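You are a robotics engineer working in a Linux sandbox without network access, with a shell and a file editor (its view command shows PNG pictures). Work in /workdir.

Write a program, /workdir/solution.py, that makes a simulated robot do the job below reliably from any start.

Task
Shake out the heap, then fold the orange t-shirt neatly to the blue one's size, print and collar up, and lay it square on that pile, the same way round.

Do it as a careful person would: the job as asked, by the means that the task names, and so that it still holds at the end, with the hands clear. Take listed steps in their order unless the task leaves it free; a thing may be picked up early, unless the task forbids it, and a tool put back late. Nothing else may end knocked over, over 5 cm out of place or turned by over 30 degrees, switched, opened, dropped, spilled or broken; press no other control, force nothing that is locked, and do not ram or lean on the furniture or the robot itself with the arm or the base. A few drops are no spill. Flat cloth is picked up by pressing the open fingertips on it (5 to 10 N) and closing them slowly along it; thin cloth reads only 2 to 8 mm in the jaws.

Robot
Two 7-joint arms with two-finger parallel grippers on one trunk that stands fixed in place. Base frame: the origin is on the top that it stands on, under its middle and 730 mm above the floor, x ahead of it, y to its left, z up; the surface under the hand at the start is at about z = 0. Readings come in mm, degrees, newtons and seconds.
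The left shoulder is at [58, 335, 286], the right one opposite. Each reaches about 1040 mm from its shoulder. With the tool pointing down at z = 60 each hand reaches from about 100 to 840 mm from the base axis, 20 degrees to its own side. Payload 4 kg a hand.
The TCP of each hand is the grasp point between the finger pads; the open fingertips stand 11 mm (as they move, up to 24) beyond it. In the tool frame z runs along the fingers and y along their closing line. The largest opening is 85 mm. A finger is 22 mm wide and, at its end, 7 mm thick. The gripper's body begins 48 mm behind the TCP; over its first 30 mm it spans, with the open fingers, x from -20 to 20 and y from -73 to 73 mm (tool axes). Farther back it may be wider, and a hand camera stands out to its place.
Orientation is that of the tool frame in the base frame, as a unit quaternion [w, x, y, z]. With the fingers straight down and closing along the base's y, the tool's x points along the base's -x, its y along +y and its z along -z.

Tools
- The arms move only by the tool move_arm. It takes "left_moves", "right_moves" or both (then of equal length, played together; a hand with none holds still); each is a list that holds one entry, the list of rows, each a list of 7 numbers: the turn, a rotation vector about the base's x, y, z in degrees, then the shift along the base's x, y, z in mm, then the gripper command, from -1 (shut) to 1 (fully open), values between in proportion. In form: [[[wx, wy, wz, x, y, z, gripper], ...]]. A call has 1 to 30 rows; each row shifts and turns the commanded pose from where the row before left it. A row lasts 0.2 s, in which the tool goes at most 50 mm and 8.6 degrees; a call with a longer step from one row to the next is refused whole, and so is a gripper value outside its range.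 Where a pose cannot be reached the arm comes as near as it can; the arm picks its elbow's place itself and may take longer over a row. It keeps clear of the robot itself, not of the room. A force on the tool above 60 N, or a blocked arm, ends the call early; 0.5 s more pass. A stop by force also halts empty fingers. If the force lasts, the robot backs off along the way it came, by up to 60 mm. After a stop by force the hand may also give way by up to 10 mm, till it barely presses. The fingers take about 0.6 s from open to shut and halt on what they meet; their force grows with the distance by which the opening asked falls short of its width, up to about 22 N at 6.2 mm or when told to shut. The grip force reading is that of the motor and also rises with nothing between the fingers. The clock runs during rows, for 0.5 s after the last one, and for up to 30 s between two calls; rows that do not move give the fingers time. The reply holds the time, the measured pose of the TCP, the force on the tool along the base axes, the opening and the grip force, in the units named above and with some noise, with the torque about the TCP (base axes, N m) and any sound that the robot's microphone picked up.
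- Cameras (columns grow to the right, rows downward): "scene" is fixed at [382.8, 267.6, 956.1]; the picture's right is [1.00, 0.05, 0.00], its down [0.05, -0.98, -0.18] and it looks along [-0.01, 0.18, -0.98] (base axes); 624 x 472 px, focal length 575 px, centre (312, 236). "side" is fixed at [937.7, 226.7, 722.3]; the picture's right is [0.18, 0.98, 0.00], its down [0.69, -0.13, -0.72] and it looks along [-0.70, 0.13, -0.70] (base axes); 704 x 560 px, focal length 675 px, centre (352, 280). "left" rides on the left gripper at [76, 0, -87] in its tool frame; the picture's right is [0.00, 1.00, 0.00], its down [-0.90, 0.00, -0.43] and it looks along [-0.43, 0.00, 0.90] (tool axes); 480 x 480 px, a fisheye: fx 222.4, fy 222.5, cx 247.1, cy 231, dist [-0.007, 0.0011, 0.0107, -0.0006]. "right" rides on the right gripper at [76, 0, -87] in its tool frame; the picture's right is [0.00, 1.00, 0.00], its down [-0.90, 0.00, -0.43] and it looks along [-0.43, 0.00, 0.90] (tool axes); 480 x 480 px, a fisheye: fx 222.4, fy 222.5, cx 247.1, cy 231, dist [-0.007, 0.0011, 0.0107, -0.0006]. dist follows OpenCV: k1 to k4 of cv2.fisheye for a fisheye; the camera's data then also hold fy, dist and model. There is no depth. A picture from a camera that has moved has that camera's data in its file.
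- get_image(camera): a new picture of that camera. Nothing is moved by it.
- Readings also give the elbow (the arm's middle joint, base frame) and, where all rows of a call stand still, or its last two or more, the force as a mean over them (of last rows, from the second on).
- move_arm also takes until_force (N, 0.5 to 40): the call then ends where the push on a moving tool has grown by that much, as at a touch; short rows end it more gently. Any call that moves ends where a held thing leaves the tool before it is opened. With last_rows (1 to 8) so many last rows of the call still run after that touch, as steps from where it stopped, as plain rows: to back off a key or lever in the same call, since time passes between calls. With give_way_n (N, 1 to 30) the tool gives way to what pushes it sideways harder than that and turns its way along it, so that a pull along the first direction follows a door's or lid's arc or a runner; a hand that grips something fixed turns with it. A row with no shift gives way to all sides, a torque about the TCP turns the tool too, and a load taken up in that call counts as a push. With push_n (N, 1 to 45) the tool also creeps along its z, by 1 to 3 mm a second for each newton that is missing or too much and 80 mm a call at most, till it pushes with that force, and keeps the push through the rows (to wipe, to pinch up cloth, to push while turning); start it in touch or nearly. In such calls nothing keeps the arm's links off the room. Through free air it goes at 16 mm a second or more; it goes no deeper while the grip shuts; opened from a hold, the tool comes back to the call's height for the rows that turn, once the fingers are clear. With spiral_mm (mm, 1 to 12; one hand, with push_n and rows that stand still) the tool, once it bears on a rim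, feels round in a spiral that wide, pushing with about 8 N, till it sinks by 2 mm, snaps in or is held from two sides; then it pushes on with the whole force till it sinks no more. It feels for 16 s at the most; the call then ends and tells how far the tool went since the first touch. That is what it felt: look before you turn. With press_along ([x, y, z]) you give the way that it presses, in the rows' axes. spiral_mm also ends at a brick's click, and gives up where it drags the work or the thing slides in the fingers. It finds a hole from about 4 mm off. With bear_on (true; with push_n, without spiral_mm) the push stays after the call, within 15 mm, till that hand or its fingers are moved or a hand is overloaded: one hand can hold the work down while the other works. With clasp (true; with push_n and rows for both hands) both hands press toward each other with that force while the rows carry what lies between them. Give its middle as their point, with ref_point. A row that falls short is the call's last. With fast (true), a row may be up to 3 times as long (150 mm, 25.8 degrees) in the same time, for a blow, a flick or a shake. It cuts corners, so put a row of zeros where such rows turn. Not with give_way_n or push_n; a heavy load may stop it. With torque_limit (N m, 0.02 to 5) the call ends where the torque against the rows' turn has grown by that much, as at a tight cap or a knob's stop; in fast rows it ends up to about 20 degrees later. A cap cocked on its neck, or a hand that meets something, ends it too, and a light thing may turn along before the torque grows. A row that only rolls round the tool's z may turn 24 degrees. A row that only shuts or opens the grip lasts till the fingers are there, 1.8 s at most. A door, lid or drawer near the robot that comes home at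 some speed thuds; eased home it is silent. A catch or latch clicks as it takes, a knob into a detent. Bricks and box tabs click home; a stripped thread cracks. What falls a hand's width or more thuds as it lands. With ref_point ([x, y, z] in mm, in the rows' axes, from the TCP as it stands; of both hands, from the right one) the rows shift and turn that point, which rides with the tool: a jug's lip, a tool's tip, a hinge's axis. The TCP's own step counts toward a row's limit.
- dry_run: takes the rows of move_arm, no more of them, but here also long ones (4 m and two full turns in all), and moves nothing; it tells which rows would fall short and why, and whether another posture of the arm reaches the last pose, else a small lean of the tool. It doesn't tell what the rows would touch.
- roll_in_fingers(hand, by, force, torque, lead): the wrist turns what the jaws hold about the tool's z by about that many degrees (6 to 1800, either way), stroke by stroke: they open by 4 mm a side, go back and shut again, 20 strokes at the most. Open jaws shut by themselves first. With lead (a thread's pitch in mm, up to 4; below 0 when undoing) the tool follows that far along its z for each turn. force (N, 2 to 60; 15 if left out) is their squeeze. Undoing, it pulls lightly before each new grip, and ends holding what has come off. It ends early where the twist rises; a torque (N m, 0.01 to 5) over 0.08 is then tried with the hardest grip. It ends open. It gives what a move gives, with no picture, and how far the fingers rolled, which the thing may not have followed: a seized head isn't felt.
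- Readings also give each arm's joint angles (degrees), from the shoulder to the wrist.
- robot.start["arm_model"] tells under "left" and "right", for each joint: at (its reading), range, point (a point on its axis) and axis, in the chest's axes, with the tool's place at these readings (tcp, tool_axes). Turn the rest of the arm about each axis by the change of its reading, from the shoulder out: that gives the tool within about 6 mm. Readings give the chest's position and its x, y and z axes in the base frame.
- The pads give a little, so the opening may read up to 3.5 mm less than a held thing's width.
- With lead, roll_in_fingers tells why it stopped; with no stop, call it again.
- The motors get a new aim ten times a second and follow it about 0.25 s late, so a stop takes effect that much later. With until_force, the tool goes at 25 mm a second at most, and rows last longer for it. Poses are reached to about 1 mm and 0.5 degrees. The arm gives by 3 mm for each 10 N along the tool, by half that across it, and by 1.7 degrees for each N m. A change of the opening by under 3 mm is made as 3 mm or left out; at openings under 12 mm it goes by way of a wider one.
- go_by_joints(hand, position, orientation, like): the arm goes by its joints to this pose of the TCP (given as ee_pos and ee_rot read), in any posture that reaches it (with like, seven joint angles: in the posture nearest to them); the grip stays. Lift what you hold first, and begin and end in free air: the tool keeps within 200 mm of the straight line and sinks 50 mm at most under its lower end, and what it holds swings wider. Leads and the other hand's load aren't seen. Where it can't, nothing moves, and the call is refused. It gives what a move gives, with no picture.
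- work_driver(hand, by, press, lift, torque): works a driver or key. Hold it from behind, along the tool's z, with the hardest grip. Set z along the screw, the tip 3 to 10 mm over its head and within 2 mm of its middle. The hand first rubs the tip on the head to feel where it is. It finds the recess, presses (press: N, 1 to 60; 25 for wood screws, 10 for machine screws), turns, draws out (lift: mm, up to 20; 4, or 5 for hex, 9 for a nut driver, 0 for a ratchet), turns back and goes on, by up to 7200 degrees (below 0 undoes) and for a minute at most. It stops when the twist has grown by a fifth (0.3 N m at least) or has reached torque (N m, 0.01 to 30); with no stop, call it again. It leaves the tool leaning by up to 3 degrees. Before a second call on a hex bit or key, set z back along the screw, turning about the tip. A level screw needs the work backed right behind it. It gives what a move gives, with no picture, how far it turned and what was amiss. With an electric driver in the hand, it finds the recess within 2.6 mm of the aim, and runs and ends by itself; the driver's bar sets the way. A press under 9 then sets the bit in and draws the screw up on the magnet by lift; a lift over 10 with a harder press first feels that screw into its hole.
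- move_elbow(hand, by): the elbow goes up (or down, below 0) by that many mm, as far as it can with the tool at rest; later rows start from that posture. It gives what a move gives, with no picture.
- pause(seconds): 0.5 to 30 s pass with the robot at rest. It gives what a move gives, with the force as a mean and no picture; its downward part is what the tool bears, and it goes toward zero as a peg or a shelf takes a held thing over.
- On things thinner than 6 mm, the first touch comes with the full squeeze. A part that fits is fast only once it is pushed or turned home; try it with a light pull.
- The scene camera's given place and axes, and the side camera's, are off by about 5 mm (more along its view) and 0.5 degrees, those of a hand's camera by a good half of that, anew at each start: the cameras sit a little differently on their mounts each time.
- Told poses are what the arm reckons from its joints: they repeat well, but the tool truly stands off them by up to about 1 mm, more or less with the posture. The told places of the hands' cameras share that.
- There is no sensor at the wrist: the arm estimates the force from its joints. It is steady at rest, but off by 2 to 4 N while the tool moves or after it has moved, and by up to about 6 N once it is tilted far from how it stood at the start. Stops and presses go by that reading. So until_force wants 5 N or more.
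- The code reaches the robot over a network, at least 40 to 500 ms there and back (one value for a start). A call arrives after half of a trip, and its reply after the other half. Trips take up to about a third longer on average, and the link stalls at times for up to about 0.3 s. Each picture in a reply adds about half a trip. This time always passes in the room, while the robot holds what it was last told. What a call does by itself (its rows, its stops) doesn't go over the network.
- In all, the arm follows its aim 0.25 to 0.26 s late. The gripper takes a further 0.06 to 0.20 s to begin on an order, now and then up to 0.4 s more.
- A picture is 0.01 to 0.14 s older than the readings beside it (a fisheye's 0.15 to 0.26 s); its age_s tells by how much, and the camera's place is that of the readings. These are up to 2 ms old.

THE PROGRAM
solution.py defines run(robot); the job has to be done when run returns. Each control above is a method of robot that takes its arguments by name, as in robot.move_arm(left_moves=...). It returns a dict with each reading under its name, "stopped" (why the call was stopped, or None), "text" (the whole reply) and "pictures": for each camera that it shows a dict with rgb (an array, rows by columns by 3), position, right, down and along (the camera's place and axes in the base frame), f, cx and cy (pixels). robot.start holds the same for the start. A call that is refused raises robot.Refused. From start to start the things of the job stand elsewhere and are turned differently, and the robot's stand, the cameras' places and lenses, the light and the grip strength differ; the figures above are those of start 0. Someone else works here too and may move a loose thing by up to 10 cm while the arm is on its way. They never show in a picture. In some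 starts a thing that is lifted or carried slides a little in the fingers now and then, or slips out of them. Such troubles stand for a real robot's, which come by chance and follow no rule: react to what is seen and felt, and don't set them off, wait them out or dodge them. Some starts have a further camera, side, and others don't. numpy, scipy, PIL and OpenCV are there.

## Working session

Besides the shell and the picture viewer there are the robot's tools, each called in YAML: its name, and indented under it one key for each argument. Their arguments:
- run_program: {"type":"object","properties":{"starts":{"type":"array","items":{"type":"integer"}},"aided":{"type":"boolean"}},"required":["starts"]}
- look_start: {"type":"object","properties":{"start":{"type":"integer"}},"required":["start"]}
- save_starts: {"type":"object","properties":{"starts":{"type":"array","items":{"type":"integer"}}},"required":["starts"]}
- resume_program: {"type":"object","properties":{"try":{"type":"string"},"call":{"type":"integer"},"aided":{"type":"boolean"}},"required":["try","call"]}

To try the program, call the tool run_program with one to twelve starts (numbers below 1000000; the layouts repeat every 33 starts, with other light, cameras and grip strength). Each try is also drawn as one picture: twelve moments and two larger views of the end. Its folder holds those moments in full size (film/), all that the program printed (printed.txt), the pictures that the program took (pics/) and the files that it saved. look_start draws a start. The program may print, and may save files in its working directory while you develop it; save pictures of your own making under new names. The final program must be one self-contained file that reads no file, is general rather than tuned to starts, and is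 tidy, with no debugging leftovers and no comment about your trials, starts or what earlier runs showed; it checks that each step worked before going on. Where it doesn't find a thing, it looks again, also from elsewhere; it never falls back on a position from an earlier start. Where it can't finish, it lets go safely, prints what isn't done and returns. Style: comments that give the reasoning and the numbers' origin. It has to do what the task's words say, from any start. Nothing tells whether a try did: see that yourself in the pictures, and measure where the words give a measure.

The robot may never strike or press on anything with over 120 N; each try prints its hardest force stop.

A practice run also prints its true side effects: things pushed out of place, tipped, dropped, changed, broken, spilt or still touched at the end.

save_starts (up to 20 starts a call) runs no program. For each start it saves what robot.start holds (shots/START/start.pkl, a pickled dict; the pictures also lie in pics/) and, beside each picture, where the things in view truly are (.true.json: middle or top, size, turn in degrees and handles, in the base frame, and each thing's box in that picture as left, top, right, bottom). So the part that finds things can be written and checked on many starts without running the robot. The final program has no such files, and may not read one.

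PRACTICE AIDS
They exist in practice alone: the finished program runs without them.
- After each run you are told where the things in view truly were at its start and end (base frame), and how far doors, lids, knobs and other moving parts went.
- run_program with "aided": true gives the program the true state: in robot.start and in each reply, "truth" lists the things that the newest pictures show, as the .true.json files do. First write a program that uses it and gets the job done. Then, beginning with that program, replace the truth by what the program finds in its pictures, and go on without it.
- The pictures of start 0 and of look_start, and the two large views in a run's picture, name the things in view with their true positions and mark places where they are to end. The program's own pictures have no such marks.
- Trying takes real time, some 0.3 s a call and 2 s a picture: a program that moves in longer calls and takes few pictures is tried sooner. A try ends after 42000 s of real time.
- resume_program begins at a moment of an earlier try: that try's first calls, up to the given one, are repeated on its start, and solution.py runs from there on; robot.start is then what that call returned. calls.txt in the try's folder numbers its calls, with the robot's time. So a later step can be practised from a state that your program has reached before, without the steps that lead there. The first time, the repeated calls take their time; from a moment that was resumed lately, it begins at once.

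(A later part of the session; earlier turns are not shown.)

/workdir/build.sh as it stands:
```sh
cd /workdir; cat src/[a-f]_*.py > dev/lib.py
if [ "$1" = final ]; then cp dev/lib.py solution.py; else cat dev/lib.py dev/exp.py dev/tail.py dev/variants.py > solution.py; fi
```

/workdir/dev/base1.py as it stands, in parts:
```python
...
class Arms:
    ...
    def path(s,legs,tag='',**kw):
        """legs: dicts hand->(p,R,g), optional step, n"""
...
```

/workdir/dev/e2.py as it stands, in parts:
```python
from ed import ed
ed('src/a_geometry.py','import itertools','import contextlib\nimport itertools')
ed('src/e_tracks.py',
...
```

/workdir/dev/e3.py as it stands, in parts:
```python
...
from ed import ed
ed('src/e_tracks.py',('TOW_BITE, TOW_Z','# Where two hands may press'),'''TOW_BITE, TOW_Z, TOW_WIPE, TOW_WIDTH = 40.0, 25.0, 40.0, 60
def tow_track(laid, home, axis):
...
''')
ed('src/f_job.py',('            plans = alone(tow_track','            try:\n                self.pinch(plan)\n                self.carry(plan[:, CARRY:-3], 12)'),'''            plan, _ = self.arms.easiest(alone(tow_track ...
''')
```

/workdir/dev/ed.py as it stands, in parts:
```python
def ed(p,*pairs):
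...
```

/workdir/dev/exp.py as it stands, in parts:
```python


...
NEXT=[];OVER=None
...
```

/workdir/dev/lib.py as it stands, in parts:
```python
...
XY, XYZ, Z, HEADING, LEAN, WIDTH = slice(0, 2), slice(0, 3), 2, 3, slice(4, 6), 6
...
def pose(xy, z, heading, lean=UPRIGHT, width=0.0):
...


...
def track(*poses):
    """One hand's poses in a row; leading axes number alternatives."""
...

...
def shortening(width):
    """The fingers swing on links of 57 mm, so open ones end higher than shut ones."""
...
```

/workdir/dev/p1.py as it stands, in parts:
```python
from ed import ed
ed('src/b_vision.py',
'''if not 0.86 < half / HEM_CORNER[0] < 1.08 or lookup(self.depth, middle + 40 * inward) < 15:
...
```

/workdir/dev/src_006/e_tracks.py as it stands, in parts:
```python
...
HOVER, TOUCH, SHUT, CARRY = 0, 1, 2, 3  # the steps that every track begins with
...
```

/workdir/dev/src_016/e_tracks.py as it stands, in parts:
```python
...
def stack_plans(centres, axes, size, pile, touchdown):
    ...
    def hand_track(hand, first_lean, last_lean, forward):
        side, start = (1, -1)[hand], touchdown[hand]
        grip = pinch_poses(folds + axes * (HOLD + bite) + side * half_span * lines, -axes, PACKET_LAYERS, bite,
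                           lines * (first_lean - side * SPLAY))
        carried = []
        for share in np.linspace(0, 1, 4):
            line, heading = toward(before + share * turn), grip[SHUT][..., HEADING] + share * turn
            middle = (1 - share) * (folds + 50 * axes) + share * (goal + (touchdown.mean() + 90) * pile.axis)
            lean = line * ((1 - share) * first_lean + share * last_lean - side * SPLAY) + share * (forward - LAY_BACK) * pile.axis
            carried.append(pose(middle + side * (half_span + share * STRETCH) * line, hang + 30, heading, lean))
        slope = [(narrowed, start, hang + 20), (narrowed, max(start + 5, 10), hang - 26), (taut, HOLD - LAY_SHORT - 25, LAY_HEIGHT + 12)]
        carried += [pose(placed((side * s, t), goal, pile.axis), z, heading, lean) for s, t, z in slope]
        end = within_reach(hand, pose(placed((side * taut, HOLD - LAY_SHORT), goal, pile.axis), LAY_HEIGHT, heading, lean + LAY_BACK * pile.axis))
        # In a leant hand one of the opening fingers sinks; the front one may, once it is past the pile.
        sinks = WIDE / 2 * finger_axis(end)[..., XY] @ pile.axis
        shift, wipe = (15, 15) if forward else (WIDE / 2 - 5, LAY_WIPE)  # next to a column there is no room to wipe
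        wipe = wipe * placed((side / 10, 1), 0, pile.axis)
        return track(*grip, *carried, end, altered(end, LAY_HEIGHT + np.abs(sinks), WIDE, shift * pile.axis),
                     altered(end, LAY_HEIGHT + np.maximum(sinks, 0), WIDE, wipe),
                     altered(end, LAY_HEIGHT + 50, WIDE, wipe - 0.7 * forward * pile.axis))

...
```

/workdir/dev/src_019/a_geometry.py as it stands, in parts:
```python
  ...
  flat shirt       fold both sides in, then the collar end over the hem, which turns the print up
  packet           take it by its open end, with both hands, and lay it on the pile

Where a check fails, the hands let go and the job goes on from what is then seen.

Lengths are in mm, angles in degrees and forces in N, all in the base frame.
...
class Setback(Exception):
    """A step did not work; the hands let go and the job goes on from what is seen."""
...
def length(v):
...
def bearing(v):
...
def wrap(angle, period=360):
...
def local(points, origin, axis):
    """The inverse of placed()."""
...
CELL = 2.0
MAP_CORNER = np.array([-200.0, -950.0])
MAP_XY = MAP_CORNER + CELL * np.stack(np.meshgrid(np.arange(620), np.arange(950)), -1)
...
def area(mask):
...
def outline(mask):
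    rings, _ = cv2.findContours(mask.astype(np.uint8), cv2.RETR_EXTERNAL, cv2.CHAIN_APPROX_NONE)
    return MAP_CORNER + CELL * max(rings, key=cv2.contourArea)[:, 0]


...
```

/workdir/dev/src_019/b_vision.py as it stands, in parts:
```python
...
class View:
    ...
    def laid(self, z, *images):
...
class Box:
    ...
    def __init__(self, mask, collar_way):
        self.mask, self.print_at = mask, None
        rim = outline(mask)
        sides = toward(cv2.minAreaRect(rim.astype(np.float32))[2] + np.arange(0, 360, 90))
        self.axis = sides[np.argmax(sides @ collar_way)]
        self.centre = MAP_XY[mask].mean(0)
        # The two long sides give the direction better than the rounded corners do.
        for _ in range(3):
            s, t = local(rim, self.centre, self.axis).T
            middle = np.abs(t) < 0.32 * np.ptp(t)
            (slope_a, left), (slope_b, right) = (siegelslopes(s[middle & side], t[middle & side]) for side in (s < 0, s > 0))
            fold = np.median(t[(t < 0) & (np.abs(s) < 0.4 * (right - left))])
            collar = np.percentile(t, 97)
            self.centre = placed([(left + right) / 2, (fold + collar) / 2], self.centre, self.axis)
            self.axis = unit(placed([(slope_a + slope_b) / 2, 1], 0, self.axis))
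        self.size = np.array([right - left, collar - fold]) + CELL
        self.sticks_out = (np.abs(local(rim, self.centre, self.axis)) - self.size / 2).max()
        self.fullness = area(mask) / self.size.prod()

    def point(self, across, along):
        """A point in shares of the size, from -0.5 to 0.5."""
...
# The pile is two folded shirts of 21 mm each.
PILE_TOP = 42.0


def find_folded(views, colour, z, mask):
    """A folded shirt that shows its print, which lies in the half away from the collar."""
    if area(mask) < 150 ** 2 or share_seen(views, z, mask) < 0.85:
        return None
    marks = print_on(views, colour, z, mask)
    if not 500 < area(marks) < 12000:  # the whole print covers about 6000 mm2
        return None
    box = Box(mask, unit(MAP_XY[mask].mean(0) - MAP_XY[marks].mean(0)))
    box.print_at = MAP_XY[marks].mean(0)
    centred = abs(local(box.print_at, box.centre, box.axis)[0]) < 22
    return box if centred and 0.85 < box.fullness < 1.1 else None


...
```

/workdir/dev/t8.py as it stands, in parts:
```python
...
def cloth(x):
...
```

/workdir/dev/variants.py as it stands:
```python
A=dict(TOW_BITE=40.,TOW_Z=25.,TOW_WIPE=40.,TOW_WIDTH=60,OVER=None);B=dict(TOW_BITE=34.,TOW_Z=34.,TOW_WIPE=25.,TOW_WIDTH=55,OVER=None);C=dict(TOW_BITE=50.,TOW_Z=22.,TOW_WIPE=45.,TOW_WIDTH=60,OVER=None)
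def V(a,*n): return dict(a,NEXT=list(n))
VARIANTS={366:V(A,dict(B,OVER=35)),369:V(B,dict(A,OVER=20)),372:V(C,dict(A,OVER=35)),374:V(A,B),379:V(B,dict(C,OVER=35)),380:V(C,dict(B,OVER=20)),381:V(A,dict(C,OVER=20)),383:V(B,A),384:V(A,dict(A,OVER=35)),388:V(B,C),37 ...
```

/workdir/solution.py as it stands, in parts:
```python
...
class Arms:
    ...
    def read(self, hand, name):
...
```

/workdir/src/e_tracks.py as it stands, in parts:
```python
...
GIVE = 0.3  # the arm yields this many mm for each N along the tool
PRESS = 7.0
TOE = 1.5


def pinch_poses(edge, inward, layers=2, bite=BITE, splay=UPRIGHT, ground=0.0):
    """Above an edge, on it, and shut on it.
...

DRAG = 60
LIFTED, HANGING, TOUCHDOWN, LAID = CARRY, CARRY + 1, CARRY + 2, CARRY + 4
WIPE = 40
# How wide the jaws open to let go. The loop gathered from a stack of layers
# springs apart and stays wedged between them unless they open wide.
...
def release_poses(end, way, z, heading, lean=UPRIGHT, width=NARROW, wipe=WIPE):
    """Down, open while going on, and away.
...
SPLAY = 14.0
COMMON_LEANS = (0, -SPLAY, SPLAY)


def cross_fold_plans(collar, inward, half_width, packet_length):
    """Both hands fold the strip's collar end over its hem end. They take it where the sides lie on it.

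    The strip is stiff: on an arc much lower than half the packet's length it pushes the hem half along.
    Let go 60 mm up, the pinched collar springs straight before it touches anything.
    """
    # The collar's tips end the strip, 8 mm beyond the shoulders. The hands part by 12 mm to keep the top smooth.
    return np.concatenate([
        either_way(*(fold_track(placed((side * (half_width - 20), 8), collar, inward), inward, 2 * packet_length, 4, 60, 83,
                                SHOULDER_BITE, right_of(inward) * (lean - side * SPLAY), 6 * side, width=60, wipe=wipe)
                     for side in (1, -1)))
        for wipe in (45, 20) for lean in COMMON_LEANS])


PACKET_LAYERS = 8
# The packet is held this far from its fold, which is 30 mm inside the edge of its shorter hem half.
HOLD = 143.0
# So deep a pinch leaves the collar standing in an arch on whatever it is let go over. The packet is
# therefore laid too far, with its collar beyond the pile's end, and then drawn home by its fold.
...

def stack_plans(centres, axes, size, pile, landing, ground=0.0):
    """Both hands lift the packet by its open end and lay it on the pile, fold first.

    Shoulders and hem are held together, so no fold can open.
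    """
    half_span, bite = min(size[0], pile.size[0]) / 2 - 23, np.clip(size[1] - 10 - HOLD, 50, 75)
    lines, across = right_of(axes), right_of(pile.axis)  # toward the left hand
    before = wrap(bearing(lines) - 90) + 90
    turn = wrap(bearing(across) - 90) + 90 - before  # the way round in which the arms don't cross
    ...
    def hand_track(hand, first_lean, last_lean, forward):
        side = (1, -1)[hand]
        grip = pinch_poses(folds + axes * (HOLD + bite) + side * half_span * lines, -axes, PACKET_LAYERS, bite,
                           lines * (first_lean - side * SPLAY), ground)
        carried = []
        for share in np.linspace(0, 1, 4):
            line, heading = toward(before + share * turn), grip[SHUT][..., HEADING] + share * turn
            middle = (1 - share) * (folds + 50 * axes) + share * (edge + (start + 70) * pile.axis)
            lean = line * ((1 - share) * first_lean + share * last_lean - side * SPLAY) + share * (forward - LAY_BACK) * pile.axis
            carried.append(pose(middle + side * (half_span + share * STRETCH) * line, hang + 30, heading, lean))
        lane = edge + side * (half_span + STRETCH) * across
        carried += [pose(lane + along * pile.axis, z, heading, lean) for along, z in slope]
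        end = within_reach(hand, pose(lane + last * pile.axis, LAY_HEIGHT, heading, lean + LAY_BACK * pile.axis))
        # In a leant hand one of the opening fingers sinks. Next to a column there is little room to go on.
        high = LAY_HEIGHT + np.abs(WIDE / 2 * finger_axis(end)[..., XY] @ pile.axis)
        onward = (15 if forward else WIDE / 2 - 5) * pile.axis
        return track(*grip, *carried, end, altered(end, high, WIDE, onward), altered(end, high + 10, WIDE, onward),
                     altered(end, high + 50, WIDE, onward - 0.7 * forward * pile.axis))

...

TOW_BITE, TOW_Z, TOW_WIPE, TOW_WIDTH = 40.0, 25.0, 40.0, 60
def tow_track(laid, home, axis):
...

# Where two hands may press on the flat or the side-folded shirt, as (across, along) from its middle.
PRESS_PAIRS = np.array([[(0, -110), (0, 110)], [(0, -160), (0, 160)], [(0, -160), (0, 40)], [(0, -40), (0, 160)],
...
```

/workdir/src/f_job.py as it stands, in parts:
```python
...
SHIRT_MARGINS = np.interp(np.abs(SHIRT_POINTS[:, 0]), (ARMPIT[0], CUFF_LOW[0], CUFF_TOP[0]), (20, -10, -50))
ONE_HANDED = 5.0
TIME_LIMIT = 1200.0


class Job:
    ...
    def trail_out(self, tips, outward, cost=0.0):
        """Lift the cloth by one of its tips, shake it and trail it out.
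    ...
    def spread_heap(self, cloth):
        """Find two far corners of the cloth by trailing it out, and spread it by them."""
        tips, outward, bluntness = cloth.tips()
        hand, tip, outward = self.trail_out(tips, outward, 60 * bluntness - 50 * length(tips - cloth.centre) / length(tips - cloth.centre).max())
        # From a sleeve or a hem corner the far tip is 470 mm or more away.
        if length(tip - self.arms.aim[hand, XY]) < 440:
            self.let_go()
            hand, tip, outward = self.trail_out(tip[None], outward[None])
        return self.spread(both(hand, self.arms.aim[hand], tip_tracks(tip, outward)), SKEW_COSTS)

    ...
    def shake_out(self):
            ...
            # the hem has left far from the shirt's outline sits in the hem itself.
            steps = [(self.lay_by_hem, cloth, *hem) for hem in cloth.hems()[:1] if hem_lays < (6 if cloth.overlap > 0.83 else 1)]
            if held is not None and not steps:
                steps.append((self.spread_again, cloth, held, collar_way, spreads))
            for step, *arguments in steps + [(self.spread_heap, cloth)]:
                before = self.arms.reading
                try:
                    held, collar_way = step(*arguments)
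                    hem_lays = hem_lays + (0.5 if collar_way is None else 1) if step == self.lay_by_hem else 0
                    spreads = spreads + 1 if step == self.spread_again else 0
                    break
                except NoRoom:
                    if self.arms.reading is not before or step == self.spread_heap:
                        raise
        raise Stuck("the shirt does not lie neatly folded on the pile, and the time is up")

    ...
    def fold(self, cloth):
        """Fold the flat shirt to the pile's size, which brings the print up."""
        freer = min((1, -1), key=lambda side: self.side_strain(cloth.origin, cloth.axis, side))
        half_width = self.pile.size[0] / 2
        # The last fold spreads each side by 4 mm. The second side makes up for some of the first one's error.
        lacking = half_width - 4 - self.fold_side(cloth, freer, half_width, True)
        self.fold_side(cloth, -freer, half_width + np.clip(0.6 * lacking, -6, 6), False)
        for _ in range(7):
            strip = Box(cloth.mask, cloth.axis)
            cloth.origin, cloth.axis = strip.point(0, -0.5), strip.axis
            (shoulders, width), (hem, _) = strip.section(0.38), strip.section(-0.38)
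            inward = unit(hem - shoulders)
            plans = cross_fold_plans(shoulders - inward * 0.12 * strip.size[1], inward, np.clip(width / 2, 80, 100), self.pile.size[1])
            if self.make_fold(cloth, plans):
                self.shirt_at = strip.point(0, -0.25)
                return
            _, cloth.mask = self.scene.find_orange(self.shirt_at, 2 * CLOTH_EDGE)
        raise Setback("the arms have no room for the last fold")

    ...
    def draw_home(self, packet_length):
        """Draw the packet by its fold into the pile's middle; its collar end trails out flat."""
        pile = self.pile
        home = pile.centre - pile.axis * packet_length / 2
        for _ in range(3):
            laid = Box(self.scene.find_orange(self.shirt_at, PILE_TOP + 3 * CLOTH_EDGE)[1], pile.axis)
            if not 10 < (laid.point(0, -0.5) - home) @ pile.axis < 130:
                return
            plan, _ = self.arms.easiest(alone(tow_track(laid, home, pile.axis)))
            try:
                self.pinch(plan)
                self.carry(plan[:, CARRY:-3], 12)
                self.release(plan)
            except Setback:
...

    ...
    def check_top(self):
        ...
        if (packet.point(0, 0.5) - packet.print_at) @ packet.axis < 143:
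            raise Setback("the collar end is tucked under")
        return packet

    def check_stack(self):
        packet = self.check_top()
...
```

```bash
cd /workdir/dev; cat ed.py; cat > /tmp/e1.py <<'E'
import sys;sys.path.insert(0,'.')
from ed import ed
ed('src/a_geometry.py',
'''  packet           take it by its open end, with both hands, and lay it on the pile

Where a check fails, the hands let go and the job goes on from what is then seen.
''','''  packet           take it by its open end, lay it on the pile and draw it square by its fold

Where the arms lack room for a step, the shirt is slid to a better place. Where the table
has no such place, the pile is pushed aside at first and pushed back at the end.
Where a check fails, the hands let go and the job goes on from what is then seen.
''',
'''    return MAP_CORNER + CELL * max(rings''','''    if not rings:
        raise Setback("the pictures show nothing where something was expected")
    return MAP_CORNER + CELL * max(rings''')
ed('src/b_vision.py',
'self.mask, self.print_at = mask, None','self.mask, self.print_at, self.print_area = mask, None, 0',
'''    if not 500 < area(marks) < 12000:  # the whole print covers about 6000 mm2''','''    if not 500 < area(marks) < 2 * PRINT_AREA:''',
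'box.print_at = MAP_XY[marks].mean(0)','box.print_at, box.print_area = MAP_XY[marks].mean(0), area(marks)',
'''PILE_TOP = 42.0
''','''PILE_TOP = 42.0
PRINT_AREA = 5500.0  # what a smooth print covers in the pictures, in mm2
''',
'''        for _ in range(3):
            s, t = local(rim, self.centre, self.axis).T
            middle = np.abs(t) < 0.32 * np.ptp(t)
''','''        for _ in range(3):
            s, t = local(rim, self.centre, self.axis).T
            middle = np.abs(t) < 0.32 * np.ptp(t)
            if not ((middle & (s < 0)).any() and (middle & (s > 0)).any()):
                raise Setback("what is seen is not the shape of a folded shirt")
''')
ed('src/e_tracks.py',
'''PRESS = 7.0
TOE = 1.5
''','''PRESS = 7.0  # flat cloth is picked up with 5 to 10 N
TOE = 1.5  # the outer fingertip ends this far above the table, low enough to catch the edge's layers
''',
'''DRAG = 60
LIFTED, HANGING, TOUCHDOWN, LAID = CARRY, CARRY + 1, CARRY + 2, CARRY + 4
WIPE = 40
''','''DRAG = 60  # how far cloth is dragged as it is laid; less leaves its lowest edge tucked under
LIFTED, HANGING, TOUCHDOWN, LAID = CARRY, CARRY + 1, CARRY + 2, CARRY + 4
WIPE = 40  # a little more than the bite, so that the finger passes the edge
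''',
'''COMMON_LEANS = (0, -SPLAY, SPLAY)
''','''COMMON_LEANS = (0, -SPLAY, SPLAY)
# The packet is folded this much shorter than the pile: it grows by up to 10 mm as it is carried,
# and what its collar half lacks, its hem half gains for the fingers to hold.
SHORTFALL = 8.0
''',
'''    # The collar's tips end the strip, 8 mm beyond the shoulders. The hands part by 12 mm to keep the top smooth.
''','''    travel = 2 * (packet_length - SHORTFALL)
    # The collar's tips end the strip, 8 mm beyond the shoulders. The hands part by 12 mm to keep the top smooth.
''',
'inward, 2 * packet_length, 4, 60, 83,','inward, travel, 4, 60, 83,',
'''# The packet is held this far from its fold, which is 30 mm inside the edge of its shorter hem half.
HOLD = 143.0
''','''# The packet is held this far from its fold. Its hem half is 165 to 190 mm long, and
# a hem that reaches less than 15 mm into the pinch may slip out of it.
HOLD = 137.0
''',
'def stack_plans(centres, axes, size, pile, landing, ground=0.0):','def stack_plans(centres, axes, size, pile, landing):',
'lines * (first_lean - side * SPLAY), ground)','lines * (first_lean - side * SPLAY))',
('TOW_BITE, TOW_Z','# Where two hands may press'),
'''TOW_BITE = 40.0  # the fold is round and thick, so it takes a deeper bite than an edge
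SPRING_BACK = 6.0  # a drawn fold goes back this far as it is let go


def tow_track(laid, home, axis):
    """Take the middle of the fold of the packet that is laid on the pile, and draw it home just clear of the pile."""
    grip = pinch_poses(laid.point(0, -0.5), laid.axis, PACKET_LAYERS, TOW_BITE, ground=PILE_TOP)
    heading, z = grip[SHUT][HEADING] + wrap(bearing(axis) - bearing(laid.axis)), PILE_TOP + 25
    end = home + (TOW_BITE - 2 - SPRING_BACK) * axis
    return track(*grip, pose(grip[SHUT][XY] - 8 * axis, z, heading), *release_poses(end, -axis, z, heading, width=60))


''')
ed('src/f_job.py',
'''ONE_HANDED = 5.0
TIME_LIMIT = 1200.0
''','''ONE_HANDED = 5.0  # the cost of folding a side in two goes, which leaves its crease less straight
# From heap to pile takes about 400 s. After this many seconds the shirt is not shaken out again.
TIME_LIMIT = 1600.0
''',
'''                    hem_lays = hem_lays + (0.5 if collar_way is None else 1) if step == self.lay_by_hem else 0
''','''                    slid = collar_way is None  # the shirt was only moved to where its hem can be taken
                    hem_lays = hem_lays + (0.5 if slid else 1) if step == self.lay_by_hem else 0
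''',
'if not 10 < (laid.point(0, -0.5) - home) @ pile.axis < 130:','if not 12 < (laid.point(0, -0.5) - home) @ pile.axis < 130:',
'''            raise Setback("the collar end is tucked under")
''','''            raise Setback("the collar end is tucked under")
        if packet.print_area < 0.72 * PRINT_AREA:
            raise Setback("a pleat lies across the print")
''',
'''        hand, tip, outward = self.trail_out(tips, outward, 60 * bluntness - 50 * length(tips - cloth.centre) / length(tips - cloth.centre).max())
''','''        # A sharp tip far from the middle is the likeliest to be a corner of the shirt.
        far = length(tips - cloth.centre)
        hand, tip, outward = self.trail_out(tips, outward, 60 * bluntness - 50 * far / far.max())
''')
E
python3 /tmp/e1.py; cd ..; grep -n "ground" src/*.py; awk 'length>130{print FILENAME": "FNR": "length}' src/*.py
```

```text
def ed(p,*pairs):
    p='/workdir/'+p;s=open(p).read()
    for a,b in zip(pairs[::2],pairs[1::2]):
        if isinstance(a,tuple):
            i=s.index(a[0]);j=s.index(a[1],i) if a[1] else len(s);s=s[:i]+b+s[j:]
        else:
            assert a in s,a;s=s.replace(a,b)
    open(p,'w').write(s)
src/e_tracks.py:11:def pinch_poses(edge, inward, layers=2, bite=BITE, splay=UPRIGHT, ground=0.0):
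src/e_tracks.py:18:    z = ground + layers * LAYER - PRESS * GIVE + corner_drop(splay)
src/e_tracks.py:24:    return [pose(middle, ground + 120, heading, lean, width), pose(middle, z - step / 2 - shortening(width), heading, lean, width),
src/e_tracks.py:203:    grip = pinch_poses(laid.point(0, -0.5), laid.axis, PACKET_LAYERS, TOW_BITE, ground=PILE_TOP)
src/f_job.py:210:        self.pinch(self.arms.easiest(alone(track(*pinch_poses(middle - 12 * ways, ways, 1, ground=PILE_TOP + 3))))[0])
src/f_job.py:507:    def find_packet(self, ground, tolerance):
src/f_job.py:509:        z = ground + 3 * CLOTH_EDGE
src/e_tracks.py: 24: 131
src/f_job.py: 498: 135
```

```bash
cd /workdir; python3 - <<'E'
import sys;sys.path.insert(0,'dev')
from ed import ed
ed('src/e_tracks.py','''    return [pose(middle, ground + 120, heading, lean, width), pose(middle, z - step / 2 - shortening(width), heading, lean, width),
''','''    return [pose(middle, ground + 120, heading, lean, width),
            pose(middle, z - step / 2 - shortening(width), heading, lean, width),
''')
ed('src/f_job.py','''            plans = cross_fold_plans(shoulders - inward * 0.12 * strip.size[1], inward, np.clip(width / 2, 80, 100), self.pile.size[1])
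''','''            collar = shoulders - inward * 0.12 * strip.size[1]
            plans = cross_fold_plans(collar, inward, np.clip(width / 2, 80, 100), self.pile.size[1])
''')
E
: > dev/exp.py; echo 'VARIANTS={};CAP=400;SNAP=False' > dev/variants.py; sh build.sh; cat dev/mk.sh; export OMP_NUM_THREADS=1; nproc; timeout 500 sh dev/mk.sh "[4,10,12,13]" 2>&1 | tail -30 | cut -c1-250
```

```text
cd /workdir/dev; OMP_NUM_THREADS=1 python3 mock.py "$1" > /tmp/mock.out 2>&1; sed 's/, -[0-9]*,/,/' /tmp/mock.out | sort -n | uniq -c | cut -c7-190
1
4 Starting over: a pleat lies across the print.
1 4 (45, 365, 803) t205 cpu63 lay_b:1/46 make_:0/2 fold[9]:7/7 stack-:NO194 slide:0/12 stack[1,6]:5/5 FAIL [0. 0.]
1 10 (-45, 415, 719) t222 cpu80 push_:0/0 lay_b:7/39 fold_:3/8 make_:2/30 fold[8]:11/11 stack-:NO17 slide:0/9 stack[0,0]:3/3 FAIL [ 128. -115.]
1 12 (45, 365, 762) t204 cpu65 lay_b:3/45 make_:0/1 fold[9]:8/8 stack-:NO302 slide:1/13 stack[0,1]:3/7 FAIL [0. 0.]
1 13 (45, 365, 759) t197 cpu53 lay_b:9/38 fold_:2/11 fold[9]:6/10 stack-:NO327 slide:0/49 stack[2,6]:5/6 FAIL [0. 0.]
```

```bash
cd /workdir/dev; grep -n -i "print\b\|prt\|mark" mock.py | cut -c1-260 | head; cat /tmp/mock.out | cut -c1-200
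```

```text
22:        O=t['orange t-shirt'];c=np.array(O['centre'][:2]);s.cloth=L.hull(np.vstack([c+85*L.toward(np.arange(0,360,40)),np.array(O['own_corners'])[:,:2]]));s.print=None
48:                    if L.length(s.cloth.mean(0)-s.B[0])<60:s.cloth=s.cloth+d;s.print=s.print+d
54:                    if s.print is not None:s.print=mv(s.print)
67:        if s.state=='packet' and len(ks)==2:s.cloth=L.placed([(-93,75),(93,75),(93,-147),(-93,-147)],now,way);s.print=L.placed(bar-(0,82),now,way);s.trace.append(s.cloth);return
70:                mv=lambda q:q-2*((q-now)@way)[...,None]*way;s.cloth=mv(s.cloth);s.o=mv(s.o);s.up=True;s.print=L.placed(bar+(0,240),s.o,s.a)
83:        s.print=L.placed(bar+(0,240),s.o,s.a) if s.up and s.state!='spread' else None;s.trace.append(s.cloth)
90:        for poly,h,c in((s.table,0,(170,128,80)),(L.placed(box*(90,110),*s.B),36,(55,75,95)),(L.placed(box*(60,12)-(0,80),*s.B),40,(200,190,170)),(s.cloth,z,(165,88,45)),(s.print,z,(200,170,130)),(s.board,131,(190,200,200))):
106:    print(n,m.dim,'t%.0f cpu%.0f'%(m.t,time.time()-t),*cs,*[l for l in open('log.txt') if 'Error' in l],flush=True)
Starting over: a pleat lies across the print.
4 (45, -435, 365, 803) t205 cpu63 lay_b:1/46 make_:0/2 fold[9]:7/7 stack-:NO194 slide:0/12 stack[1,6]:5/5 FAIL [0. 0.]
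Starting over: a pleat lies across the print.
10 (-45, -385, 415, 719) t222 cpu80 push_:0/0 lay_b:7/39 fold_:3/8 make_:2/30 fold[8]:11/11 stack-:NO17 slide:0/9 stack[0,0]:3/3 FAIL [ 128. -115.]
Starting over: a pleat lies across the print.
12 (45, -435, 365, 762) t204 cpu65 lay_b:3/45 make_:0/1 fold[9]:8/8 stack-:NO302 slide:1/13 stack[0,1]:3/7 FAIL [0. 0.]
Starting over: a pleat lies across the print.
13 (45, -435, 365, 759) t197 cpu53 lay_b:9/38 fold_:2/11 fold[9]:6/10 stack-:NO327 slide:0/49 stack[2,6]:5/6 FAIL [0. 0.]
```

```bash
cd /workdir/dev; grep -n "bar=" mock.py | cut -c1-200; sed -i 's/bar=box\*(60,12)/bar=box*(60,23)/' mock.py; grep -n "bar=" mock.py | cut -c1-200; timeout 300 sh mk.sh "[10]" | cut -c1-220; cd ..; echo 'VARIANTS={};CAP=10400;SNAP=True;TIME_LIMIT=800.' > dev/variants.py; sh build.sh; python3 -c "import ast;ast.parse(open('solution.py').read())"; cp -r src dev/src_020; tail -3 solution.py
```

```text
65:        ks=list(s.grab);now=np.mean([s.hist[-2][k] for k in ks],0)[:2];way=L.unit(now-np.mean([s.hist[-7][k] for k in ks],0)[:2]);bar=np.array([(-60,-12),(60,-12),(60,12),(-60,12)])
65:        ks=list(s.grab);now=np.mean([s.hist[-2][k] for k in ks],0)[:2];way=L.unit(now-np.mean([s.hist[-7][k] for k in ks],0)[:2]);bar=np.array([(-60,-12),(60,-12),(60,12),(-60,12)])
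1 Starting over: a pleat lies across the print.
1 10 (-45, 415, 719) t222 cpu80 push_:0/0 lay_b:7/39 fold_:3/8 make_:2/30 fold[8]:11/11 stack-:NO17 slide:0/9 stack[0,0]:3/3 FAIL [ 128. -115.]
    except Exception: say(traceback.format_exc())
    say('END t',spy.t,spy.T,spy.B)
VARIANTS={};CAP=10400;SNAP=True;TIME_LIMIT=800.
```

```bash
cd /workdir/dev; sed -i 's/bar=np.array(\[(-60,-12),(60,-12),(60,12),(-60,12)\])/bar=np.array([(-60,-23),(60,-23),(60,23),(-60,23)])/' mock.py; cd ..; echo 'VARIANTS={};CAP=400;SNAP=False' > dev/variants.py; sh build.sh; timeout 300 sh dev/mk.sh "[10]" | cut -c1-220; echo 'VARIANTS={};CAP=10400;SNAP=True;TIME_LIMIT=800.' > dev/variants.py; sh build.sh; tail -1 solution.py
```

```text
1 10 (-45, 415, 719) t235 cpu80 push_:0/0 lay_b:7/39 fold_:3/8 make_:2/30 fold[8]:11/11 stack-:NO17 slide:0/9 stack[0,0]:3/3 push_:0/0 OK [ 7. -6.]
VARIANTS={};CAP=10400;SNAP=True;TIME_LIMIT=800.
```

run_program:
  starts: [400,401,402,403,404,405,406,407,408,409,410,411]
  aided: false

```text
start 400: the program ran to its end; ended at 708 s after 296 calls; force stops 0; side effects: none; picture: runs/020_start400/film.png
truly, at the start (base frame, mm): orange t-shirt middle [459.0, 465.0, 32.0], its own corners (two of the hem, then the upper outer ends) [[513.0, 496.0, 1.0], [463.0, 473.0, 2.0], [385.0, 543.0, 1.0], [537.0, 424.0, 1.0]], the middle of its top edge [371.0, 438.0, 4.0], 20% lying open; linen napkin middle [579.0, -201.0, 131.0], its own corners [[584.0, 31.0, 132.0], [366.0, -181.0, 134.0], [571.0, -410.0, 131.0], [790.0, -198.0, 131.0]], 100% lying open; folded blue t-shirt middle [258.0, 571.0, 31.0], turned 142.0 degrees; folded green t-shirt middle [254.0, 573.0, 10.0], turned 140.0 degrees
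truly, at the end (base frame, mm): orange t-shirt middle [259.0, 568.0, 54.0], its own corners (two of the hem, then the upper outer ends) [[232.0, 494.0, 52.0], [205.0, 531.0, 48.0], [222.0, 514.0, 51.0], [285.0, 521.0, 51.0]], the middle of its top edge [184.0, 468.0, 41.0], 30% lying open; folded blue t-shirt middle [254.0, 565.0, 31.0], turned 143.0 degrees; folded green t-shirt middle [250.0, 566.0, 10.0], turned 140.0 degrees
truly, parts that move: iron heat dial turns from 0 (shut) to 270 (open) degrees: 0 at the start, 0 to 0 on the way, 0 at the end
Starting over: a side does not stay folded.

start 401: the program ran to its end; ended at 780 s after 324 calls; force stops 0; side effects: none; picture: runs/020_start401/film.png
truly, at the start (base frame, mm): orange t-shirt middle [585.0, -95.0, 32.0], its own corners (two of the hem, then the upper outer ends) [[647.0, -89.0, 1.0], [592.0, -90.0, 2.0], [550.0, 6.0, 1.0], [639.0, -165.0, 1.0]], the middle of its top edge [494.0, -83.0, 4.0], 19% lying open; folded blue t-shirt middle [508.0, 177.0, 31.0], turned 76.0 degrees; folded green t-shirt middle [512.0, 187.0, 10.0], turned 74.0 degrees; iron heat dial middle [715.0, -600.0, 209.0], turned to 0.0 degrees (shut 0.0, open 270.0); linen napkin middle [268.0, -602.0, 131.0], its own corners [[435.0, -441.0, 132.0], [131.0, -437.0, 134.0], [114.0, -744.0, 131.0], [419.0, -748.0, 131.0]], 100% lying open; iron middle [730.0, -600.0, 206.0], turned -180.0 degrees
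truly, at the end (base frame, mm): orange t-shirt middle [518.0, 176.0, 56.0], its own corners (two of the hem, then the upper outer ends) [[440.0, 157.0, 49.0], [448.0, 240.0, 45.0], [524.0, 258.0, 54.0], [477.0, 99.0, 57.0]], the middle of its top edge [417.0, 212.0, 43.0], 26% lying open; folded blue t-shirt middle [505.0, 178.0, 31.0], turned 76.0 degrees; folded green t-shirt middle [509.0, 188.0, 10.0], turned 74.0 degrees
truly, parts that move: iron heat dial turns from 0 (shut) to 270 (open) degrees: 0 at the start, 0 to 0 on the way, 0 at the end
Starting over: a pleat lies across the print.
Starting over: the shirt is not folded neatly.
Not done: the shirt does not lie neatly folded on the pile, and the time is up.

start 402: the program ran to its end; ended at 289 s after 121 calls; force stops 0; side effects: none; picture: runs/020_start402/film.png
truly, at the start (base frame, mm): orange t-shirt middle [435.0, -525.0, 32.0], its own corners (two of the hem, then the upper outer ends) [[474.0, -574.0, 1.0], [444.0, -528.0, 2.0], [501.0, -440.0, 1.0], [406.0, -609.0, 1.0]], the middle of its top edge [396.0, -443.0, 4.0], 19% lying open; folded blue t-shirt middle [628.0, -257.0, 31.0], turned 38.0 degrees; folded green t-shirt middle [640.0, -248.0, 10.0], turned 36.0 degrees
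truly, at the end (base frame, mm): orange t-shirt middle [633.0, -260.0, 54.0], its own corners (two of the hem, then the upper outer ends) [[562.0, -230.0, 52.0], [599.0, -202.0, 58.0], [691.0, -202.0, 54.0], [603.0, -232.0, 46.0]], the middle of its top edge [563.0, -158.0, 43.0], 28% lying open; folded blue t-shirt middle [627.0, -255.0, 31.0], turned 38.0 degrees; folded green t-shirt middle [639.0, -247.0, 10.0], turned 35.0 degrees

start 403: the program ran to its end; ended at 367 s after 148 calls; force stops 0; side effects: none; picture: runs/020_start403/film.png
truly, at the start (base frame, mm): orange t-shirt middle [432.0, -70.0, 32.0], its own corners (two of the hem, then the upper outer ends) [[489.0, -46.0, 1.0], [438.0, -63.0, 2.0], [367.0, 15.0, 1.0], [505.0, -121.0, 1.0]], the middle of its top edge [342.0, -87.0, 4.0], 19% lying open; folded blue t-shirt middle [326.0, 196.0, 31.0], turned 76.0 degrees; iron heat dial middle [515.0, -600.0, 209.0], turned to 0.0 degrees (shut 0.0, open 270.0); folded green t-shirt middle [330.0, 205.0, 10.0], turned 73.0 degrees; iron middle [530.0, -600.0, 206.0], turned -180.0 degrees
truly, at the end (base frame, mm): orange t-shirt middle [332.0, 187.0, 55.0], its own corners (two of the hem, then the upper outer ends) [[231.0, 171.0, 52.0], [274.0, 249.0, 58.0], [274.0, 220.0, 49.0], [344.0, 132.0, 50.0]], the middle of its top edge [218.0, 184.0, 50.0], 27% lying open; folded blue t-shirt middle [324.0, 196.0, 31.0], turned 76.0 degrees; folded green t-shirt middle [328.0, 206.0, 10.0], turned 73.0 degrees
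truly, parts that move: iron heat dial turns from 0 (shut) to 270 (open) degrees: 0 at the start, 0 to 0 on the way, 0 at the end

start 404: the program ran to its end; ended at 376 s after 149 calls; force stops 0; side effects: none; picture: runs/020_start404/film.png
truly, at the start (base frame, mm): orange t-shirt middle [545.0, -439.0, 32.0], its own corners (two of the hem, then the upper outer ends) [[597.0, -472.0, 1.0], [554.0, -439.0, 2.0], [580.0, -337.0, 1.0], [543.0, -527.0, 1.0]], the middle of its top edge [481.0, -373.0, 4.0], 20% lying open; folded blue t-shirt middle [638.0, -265.0, 31.0], turned 42.0 degrees; folded green t-shirt middle [647.0, -258.0, 10.0], turned 39.0 degrees
truly, at the end (base frame, mm): orange t-shirt middle [647.0, -267.0, 55.0], its own corners (two of the hem, then the upper outer ends) [[570.0, -235.0, 51.0], [618.0, -196.0, 49.0], [699.0, -214.0, 53.0], [562.0, -304.0, 57.0]], the middle of its top edge [577.0, -168.0, 43.0], 27% lying open; folded blue t-shirt middle [636.0, -263.0, 31.0], turned 42.0 degrees; folded green t-shirt middle [646.0, -256.0, 10.0], turned 39.0 degrees

start 405: the program ran to its end; ended at 774 s after 309 calls; force stops 0; side effects: none; picture: runs/020_start405/film.png
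truly, at the start (base frame, mm): orange t-shirt middle [564.0, -24.0, 32.0], its own corners (two of the hem, then the upper outer ends) [[626.0, -21.0, 1.0], [572.0, -19.0, 2.0], [534.0, 79.0, 1.0], [615.0, -97.0, 1.0]], the middle of its top edge [474.0, -8.0, 4.0], 19% lying open; folded blue t-shirt middle [624.0, 192.0, 31.0], turned 95.0 degrees; folded green t-shirt middle [622.0, 198.0, 10.0], turned 92.0 degrees; linen napkin middle [268.0, -602.0, 131.0], its own corners [[435.0, -441.0, 132.0], [131.0, -437.0, 134.0], [114.0, -744.0, 131.0], [419.0, -748.0, 131.0]], 100% lying open; iron middle [730.0, -600.0, 206.0], turned -180.0 degrees
truly, at the end (base frame, mm): orange t-shirt middle [624.0, 193.0, 55.0], its own corners (two of the hem, then the upper outer ends) [[545.0, 154.0, 52.0], [543.0, 211.0, 49.0], [548.0, 231.0, 52.0], [630.0, 138.0, 50.0]], the middle of its top edge [512.0, 176.0, 43.0], 27% lying open; folded blue t-shirt middle [613.0, 192.0, 31.0], turned 95.0 degrees; folded green t-shirt middle [611.0, 198.0, 10.0], turned 92.0 degrees
truly, parts that move: iron heat dial turns from 0 (shut) to 270 (open) degrees: 0 at the start, 0 to 0 on the way, 0 at the end
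Starting over: the folded shirt does not lie square on the pile.

start 406: the program ran to its end; ended at 421 s after 157 calls; force stops 0; side effects: none; picture: runs/020_start406/film.png
truly, at the start (base frame, mm): orange t-shirt middle [322.0, -376.0, 32.0], its own corners (two of the hem, then the upper outer ends) [[351.0, -431.0, 1.0], [330.0, -381.0, 2.0], [403.0, -305.0, 1.0], [278.0, -453.0, 1.0]], the middle of its top edge [298.0, -288.0, 4.0], 20% lying open; folded blue t-shirt middle [451.0, -195.0, 31.0], turned 48.0 degrees; folded green t-shirt middle [455.0, -189.0, 10.0], turned 46.0 degrees
truly, at the end (base frame, mm): orange t-shirt middle [466.0, -203.0, 54.0], its own corners (two of the hem, then the upper outer ends) [[384.0, -186.0, 50.0], [432.0, -132.0, 50.0], [499.0, -171.0, 51.0], [420.0, -203.0, 52.0]], the middle of its top edge [379.0, -118.0, 43.0], 29% lying open; folded blue t-shirt middle [459.0, -198.0, 31.0], turned 50.0 degrees; folded green t-shirt middle [457.0, -192.0, 10.0], turned 50.0 degrees
truly, parts that move: iron heat dial turns from 0 (shut) to 270 (open) degrees: 0 at the start, 0 to 0 on the way, 0 at the end; rear wheel turns from 0 (shut) to 360 (open) degrees: 0 at the start, 0 to 0 on the way, 0 at the end

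start 407: the program ran to its end; ended at 843 s after 316 calls; force stops 0; side effects: none; picture: runs/020_start407/film.png
truly, at the start (base frame, mm): orange t-shirt middle [647.0, 357.0, 32.0], its own corners (two of the hem, then the upper outer ends) [[703.0, 384.0, 1.0], [652.0, 365.0, 2.0], [577.0, 439.0, 1.0], [722.0, 311.0, 1.0]], the middle of its top edge [558.0, 336.0, 4.0], 19% lying open; folded blue t-shirt middle [408.0, 550.0, 31.0], turned 144.0 degrees; folded green t-shirt middle [404.0, 551.0, 10.0], turned 141.0 degrees
truly, at the end (base frame, mm): orange t-shirt middle [413.0, 558.0, 54.0], its own corners (two of the hem, then the upper outer ends) [[406.0, 491.0, 50.0], [367.0, 530.0, 55.0], [351.0, 571.0, 50.0], [455.0, 470.0, 55.0]], the middle of its top edge [330.0, 455.0, 43.0], 29% lying open; folded blue t-shirt middle [402.0, 541.0, 31.0], turned 144.0 degrees; folded green t-shirt middle [399.0, 542.0, 10.0], turned 141.0 degrees
Starting over: the shirt is not folded neatly.

start 408: the program ran to its end; ended at 498 s after 178 calls; force stops 0; side effects: none; picture: runs/020_start408/film.png
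truly, at the start (base frame, mm): orange t-shirt middle [334.0, 354.0, 32.0], its own corners (two of the hem, then the upper outer ends) [[390.0, 381.0, 1.0], [339.0, 362.0, 2.0], [265.0, 437.0, 1.0], [409.0, 307.0, 1.0]], the middle of its top edge [245.0, 333.0, 4.0], 20% lying open; folded blue t-shirt middle [215.0, 560.0, 31.0], turned 131.0 degrees; folded green t-shirt middle [207.0, 570.0, 10.0], turned 128.0 degrees; linen napkin middle [544.0, -236.0, 131.0], its own corners [[548.0, -5.0, 132.0], [331.0, -216.0, 134.0], [535.0, -446.0, 131.0], [754.0, -234.0, 131.0]], 100% lying open
truly, at the end (base frame, mm): orange t-shirt middle [230.0, 562.0, 58.0], its own corners (two of the hem, then the upper outer ends) [[162.0, 503.0, 49.0], [290.0, 565.0, 43.0], [143.0, 530.0, 43.0], [262.0, 551.0, 74.0]], the middle of its top edge [127.0, 492.0, 43.0], 28% lying open; folded blue t-shirt middle [215.0, 560.0, 31.0], turned 131.0 degrees; folded green t-shirt middle [207.0, 570.0, 10.0], turned 128.0 degrees
truly, parts that move: iron heat dial turns from 0 (shut) to 270 (open) degrees: 0 at the start, 0 to 0 on the way, 0 at the end

start 409: the program ran to its end; ended at 531 s after 183 calls; force stops 0; side effects: none; picture: runs/020_start409/film.png
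truly, at the start (base frame, mm): orange t-shirt middle [401.0, 431.0, 32.0], its own corners (two of the hem, then the upper outer ends) [[418.0, 491.0, 1.0], [398.0, 440.0, 2.0], [293.0, 436.0, 1.0], [486.0, 455.0, 1.0]], the middle of its top edge [356.0, 351.0, 4.0], 20% lying open; linen napkin middle [544.0, -236.0, 131.0], its own corners [[548.0, -5.0, 132.0], [331.0, -216.0, 134.0], [535.0, -446.0, 131.0], [754.0, -234.0, 131.0]], 100% lying open; folded blue t-shirt middle [229.0, 604.0, 31.0], turned 148.0 degrees; folded green t-shirt middle [226.0, 604.0, 10.0], turned 145.0 degrees
truly, at the end (base frame, mm): orange t-shirt middle [229.0, 603.0, 57.0], its own corners (two of the hem, then the upper outer ends) [[216.0, 522.0, 46.0], [153.0, 560.0, 44.0], [216.0, 589.0, 47.0], [257.0, 555.0, 51.0]], the middle of its top edge [185.0, 528.0, 66.0], 25% lying open; folded blue t-shirt middle [227.0, 601.0, 31.0], turned 148.0 degrees; folded green t-shirt middle [224.0, 601.0, 10.0], turned 146.0 degrees
truly, parts that move: iron heat dial turns from 0 (shut) to 270 (open) degrees: 0 at the start, 0 to 0 on the way, 0 at the end

start 410: the program ran to its end; ended at 302 s after 126 calls; force stops 0; side effects: none; picture: runs/020_start410/film.png
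truly, at the start (base frame, mm): orange t-shirt middle [509.0, -83.0, 32.0], its own corners (two of the hem, then the upper outer ends) [[571.0, -77.0, 1.0], [516.0, -78.0, 2.0], [473.0, 18.0, 1.0], [563.0, -153.0, 1.0]], the middle of its top edge [418.0, -72.0, 4.0], 20% lying open; folded blue t-shirt middle [498.0, 231.0, 31.0], turned 81.0 degrees; folded green t-shirt middle [501.0, 245.0, 10.0], turned 79.0 degrees; iron heat dial middle [615.0, -600.0, 209.0], turned to 0.0 degrees (shut 0.0, open 270.0)
truly, at the end (base frame, mm): orange t-shirt middle [502.0, 227.0, 56.0], its own corners (two of the hem, then the upper outer ends) [[412.0, 226.0, 57.0], [422.0, 265.0, 49.0], [521.0, 257.0, 48.0], [475.0, 225.0, 51.0]], the middle of its top edge [417.0, 237.0, 49.0], 28% lying open; folded blue t-shirt middle [490.0, 233.0, 31.0], turned 81.0 degrees
truly, parts that move: iron heat dial turns from 0 (shut) to 270 (open) degrees: 0 at the start, 0 to 0 on the way, 0 at the end

start 411: the program ran to its end; ended at 326 s after 135 calls; force stops 0; side effects: none; picture: runs/020_start411/film.png
truly, at the start (base frame, mm): orange t-shirt middle [371.0, -421.0, 32.0], its own corners (two of the hem, then the upper outer ends) [[423.0, -454.0, 1.0], [380.0, -421.0, 2.0], [404.0, -319.0, 1.0], [371.0, -510.0, 1.0]], the middle of its top edge [305.0, -357.0, 4.0], 20% lying open; folded blue t-shirt middle [579.0, -202.0, 31.0], turned 50.0 degrees; folded green t-shirt middle [582.0, -197.0, 10.0], turned 47.0 degrees; iron heat dial middle [81.0, -859.0, 209.0], turned to 0.0 degrees (shut 0.0, open 270.0); iron middle [92.0, -870.0, 206.0], turned 135.0 degrees
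truly, at the end (base frame, mm): orange t-shirt middle [578.0, -205.0, 55.0], its own corners (two of the hem, then the upper outer ends) [[500.0, -171.0, 46.0], [564.0, -121.0, 45.0], [556.0, -199.0, 58.0], [503.0, -286.0, 29.0]], the middle of its top edge [501.0, -113.0, 43.0], 29% lying open; folded blue t-shirt middle [572.0, -197.0, 31.0], turned 50.0 degrees; folded green t-shirt middle [575.0, -192.0, 10.0], turned 47.0 degrees
truly, parts that move: iron heat dial turns from 0 (shut) to 270 (open) degrees: 0 at the start, 0 to 0 on the way, 0 at the end
```

```bash
cd /workdir/dev; export OMP_NUM_THREADS=1; for d in ../runs/020*; do echo ${d: -3} $(grep -h "RESULT\|SETBACK\|HALT\|Error" $d/log.txt | grep -v "no room" | tr '\n' ';' | cut -c1-420) END $(grep -o ' t [0-9.]* real [0-9]*' $d/log.txt | tail -1); done; sed -i 's/if z>40 and d\[.B.\]:/if z>40 and d["B"] is not None:/' pk.py; python3 res4.py 020 300
```

```text
400 SETBACK a side does not stay folded;RESULT misfit 16 off [1,13] turn -0 [202,232] out 7 full 0.95 print 163; END t 707.5 real 8699
401 SETBACK a pleat lies across the print;SETBACK the shirt is not folded neatly; END t 779.8 real 9963
402 RESULT misfit 18 off [-4,5] turn 4 [178,233] out 5 full 0.96 print 160; END t 288.4 real 4169
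403 RESULT misfit 11 off [0,4] turn -0 [187,212] out 5 full 0.94 print 158; END t 365.8 real 5158
404 RESULT misfit 17 off [6,2] turn -3 [180,228] out 2 full 0.95 print 158; END t 375.2 real 5921
405 RESULT misfit 22 off [5,11] turn -6 [190,220] out 3 full 0.95 print 158;SETBACK the folded shirt does not lie square on the pile;RESULT misfit 10 off [-1,2] turn 1 [180,211] out 7 full 0.99 print 161; END t 773.6 real 10143
406 RESULT misfit 10 off [-2,7] turn 1 [183,231] out 4 full 0.95 print 157; END t 419.8 real 5961
407 SETBACK the shirt is not folded neatly;RESULT misfit 12 off [3,3] turn -2 [180,242] out 6 full 0.96 print 159; END t 841.3 real 10212
408 RESULT misfit 18 off [3,7] turn -5 [187,217] out 10 full 0.93 print 161; END t 497.7 real 5892
409 RESULT misfit 16 off [1,8] turn 0 [183,212] out 5 full 0.91 print 148; END t 529.9 real 6310
410 RESULT misfit 22 off [-5,4] turn 4 [208,204] out 6 full 0.95 print 157; END t 301.1 real 4525
411 RESULT misfit 15 off [0,12] turn -1 [197,226] out 7 full 0.93 print 160; END t 325.3 real 5306
```

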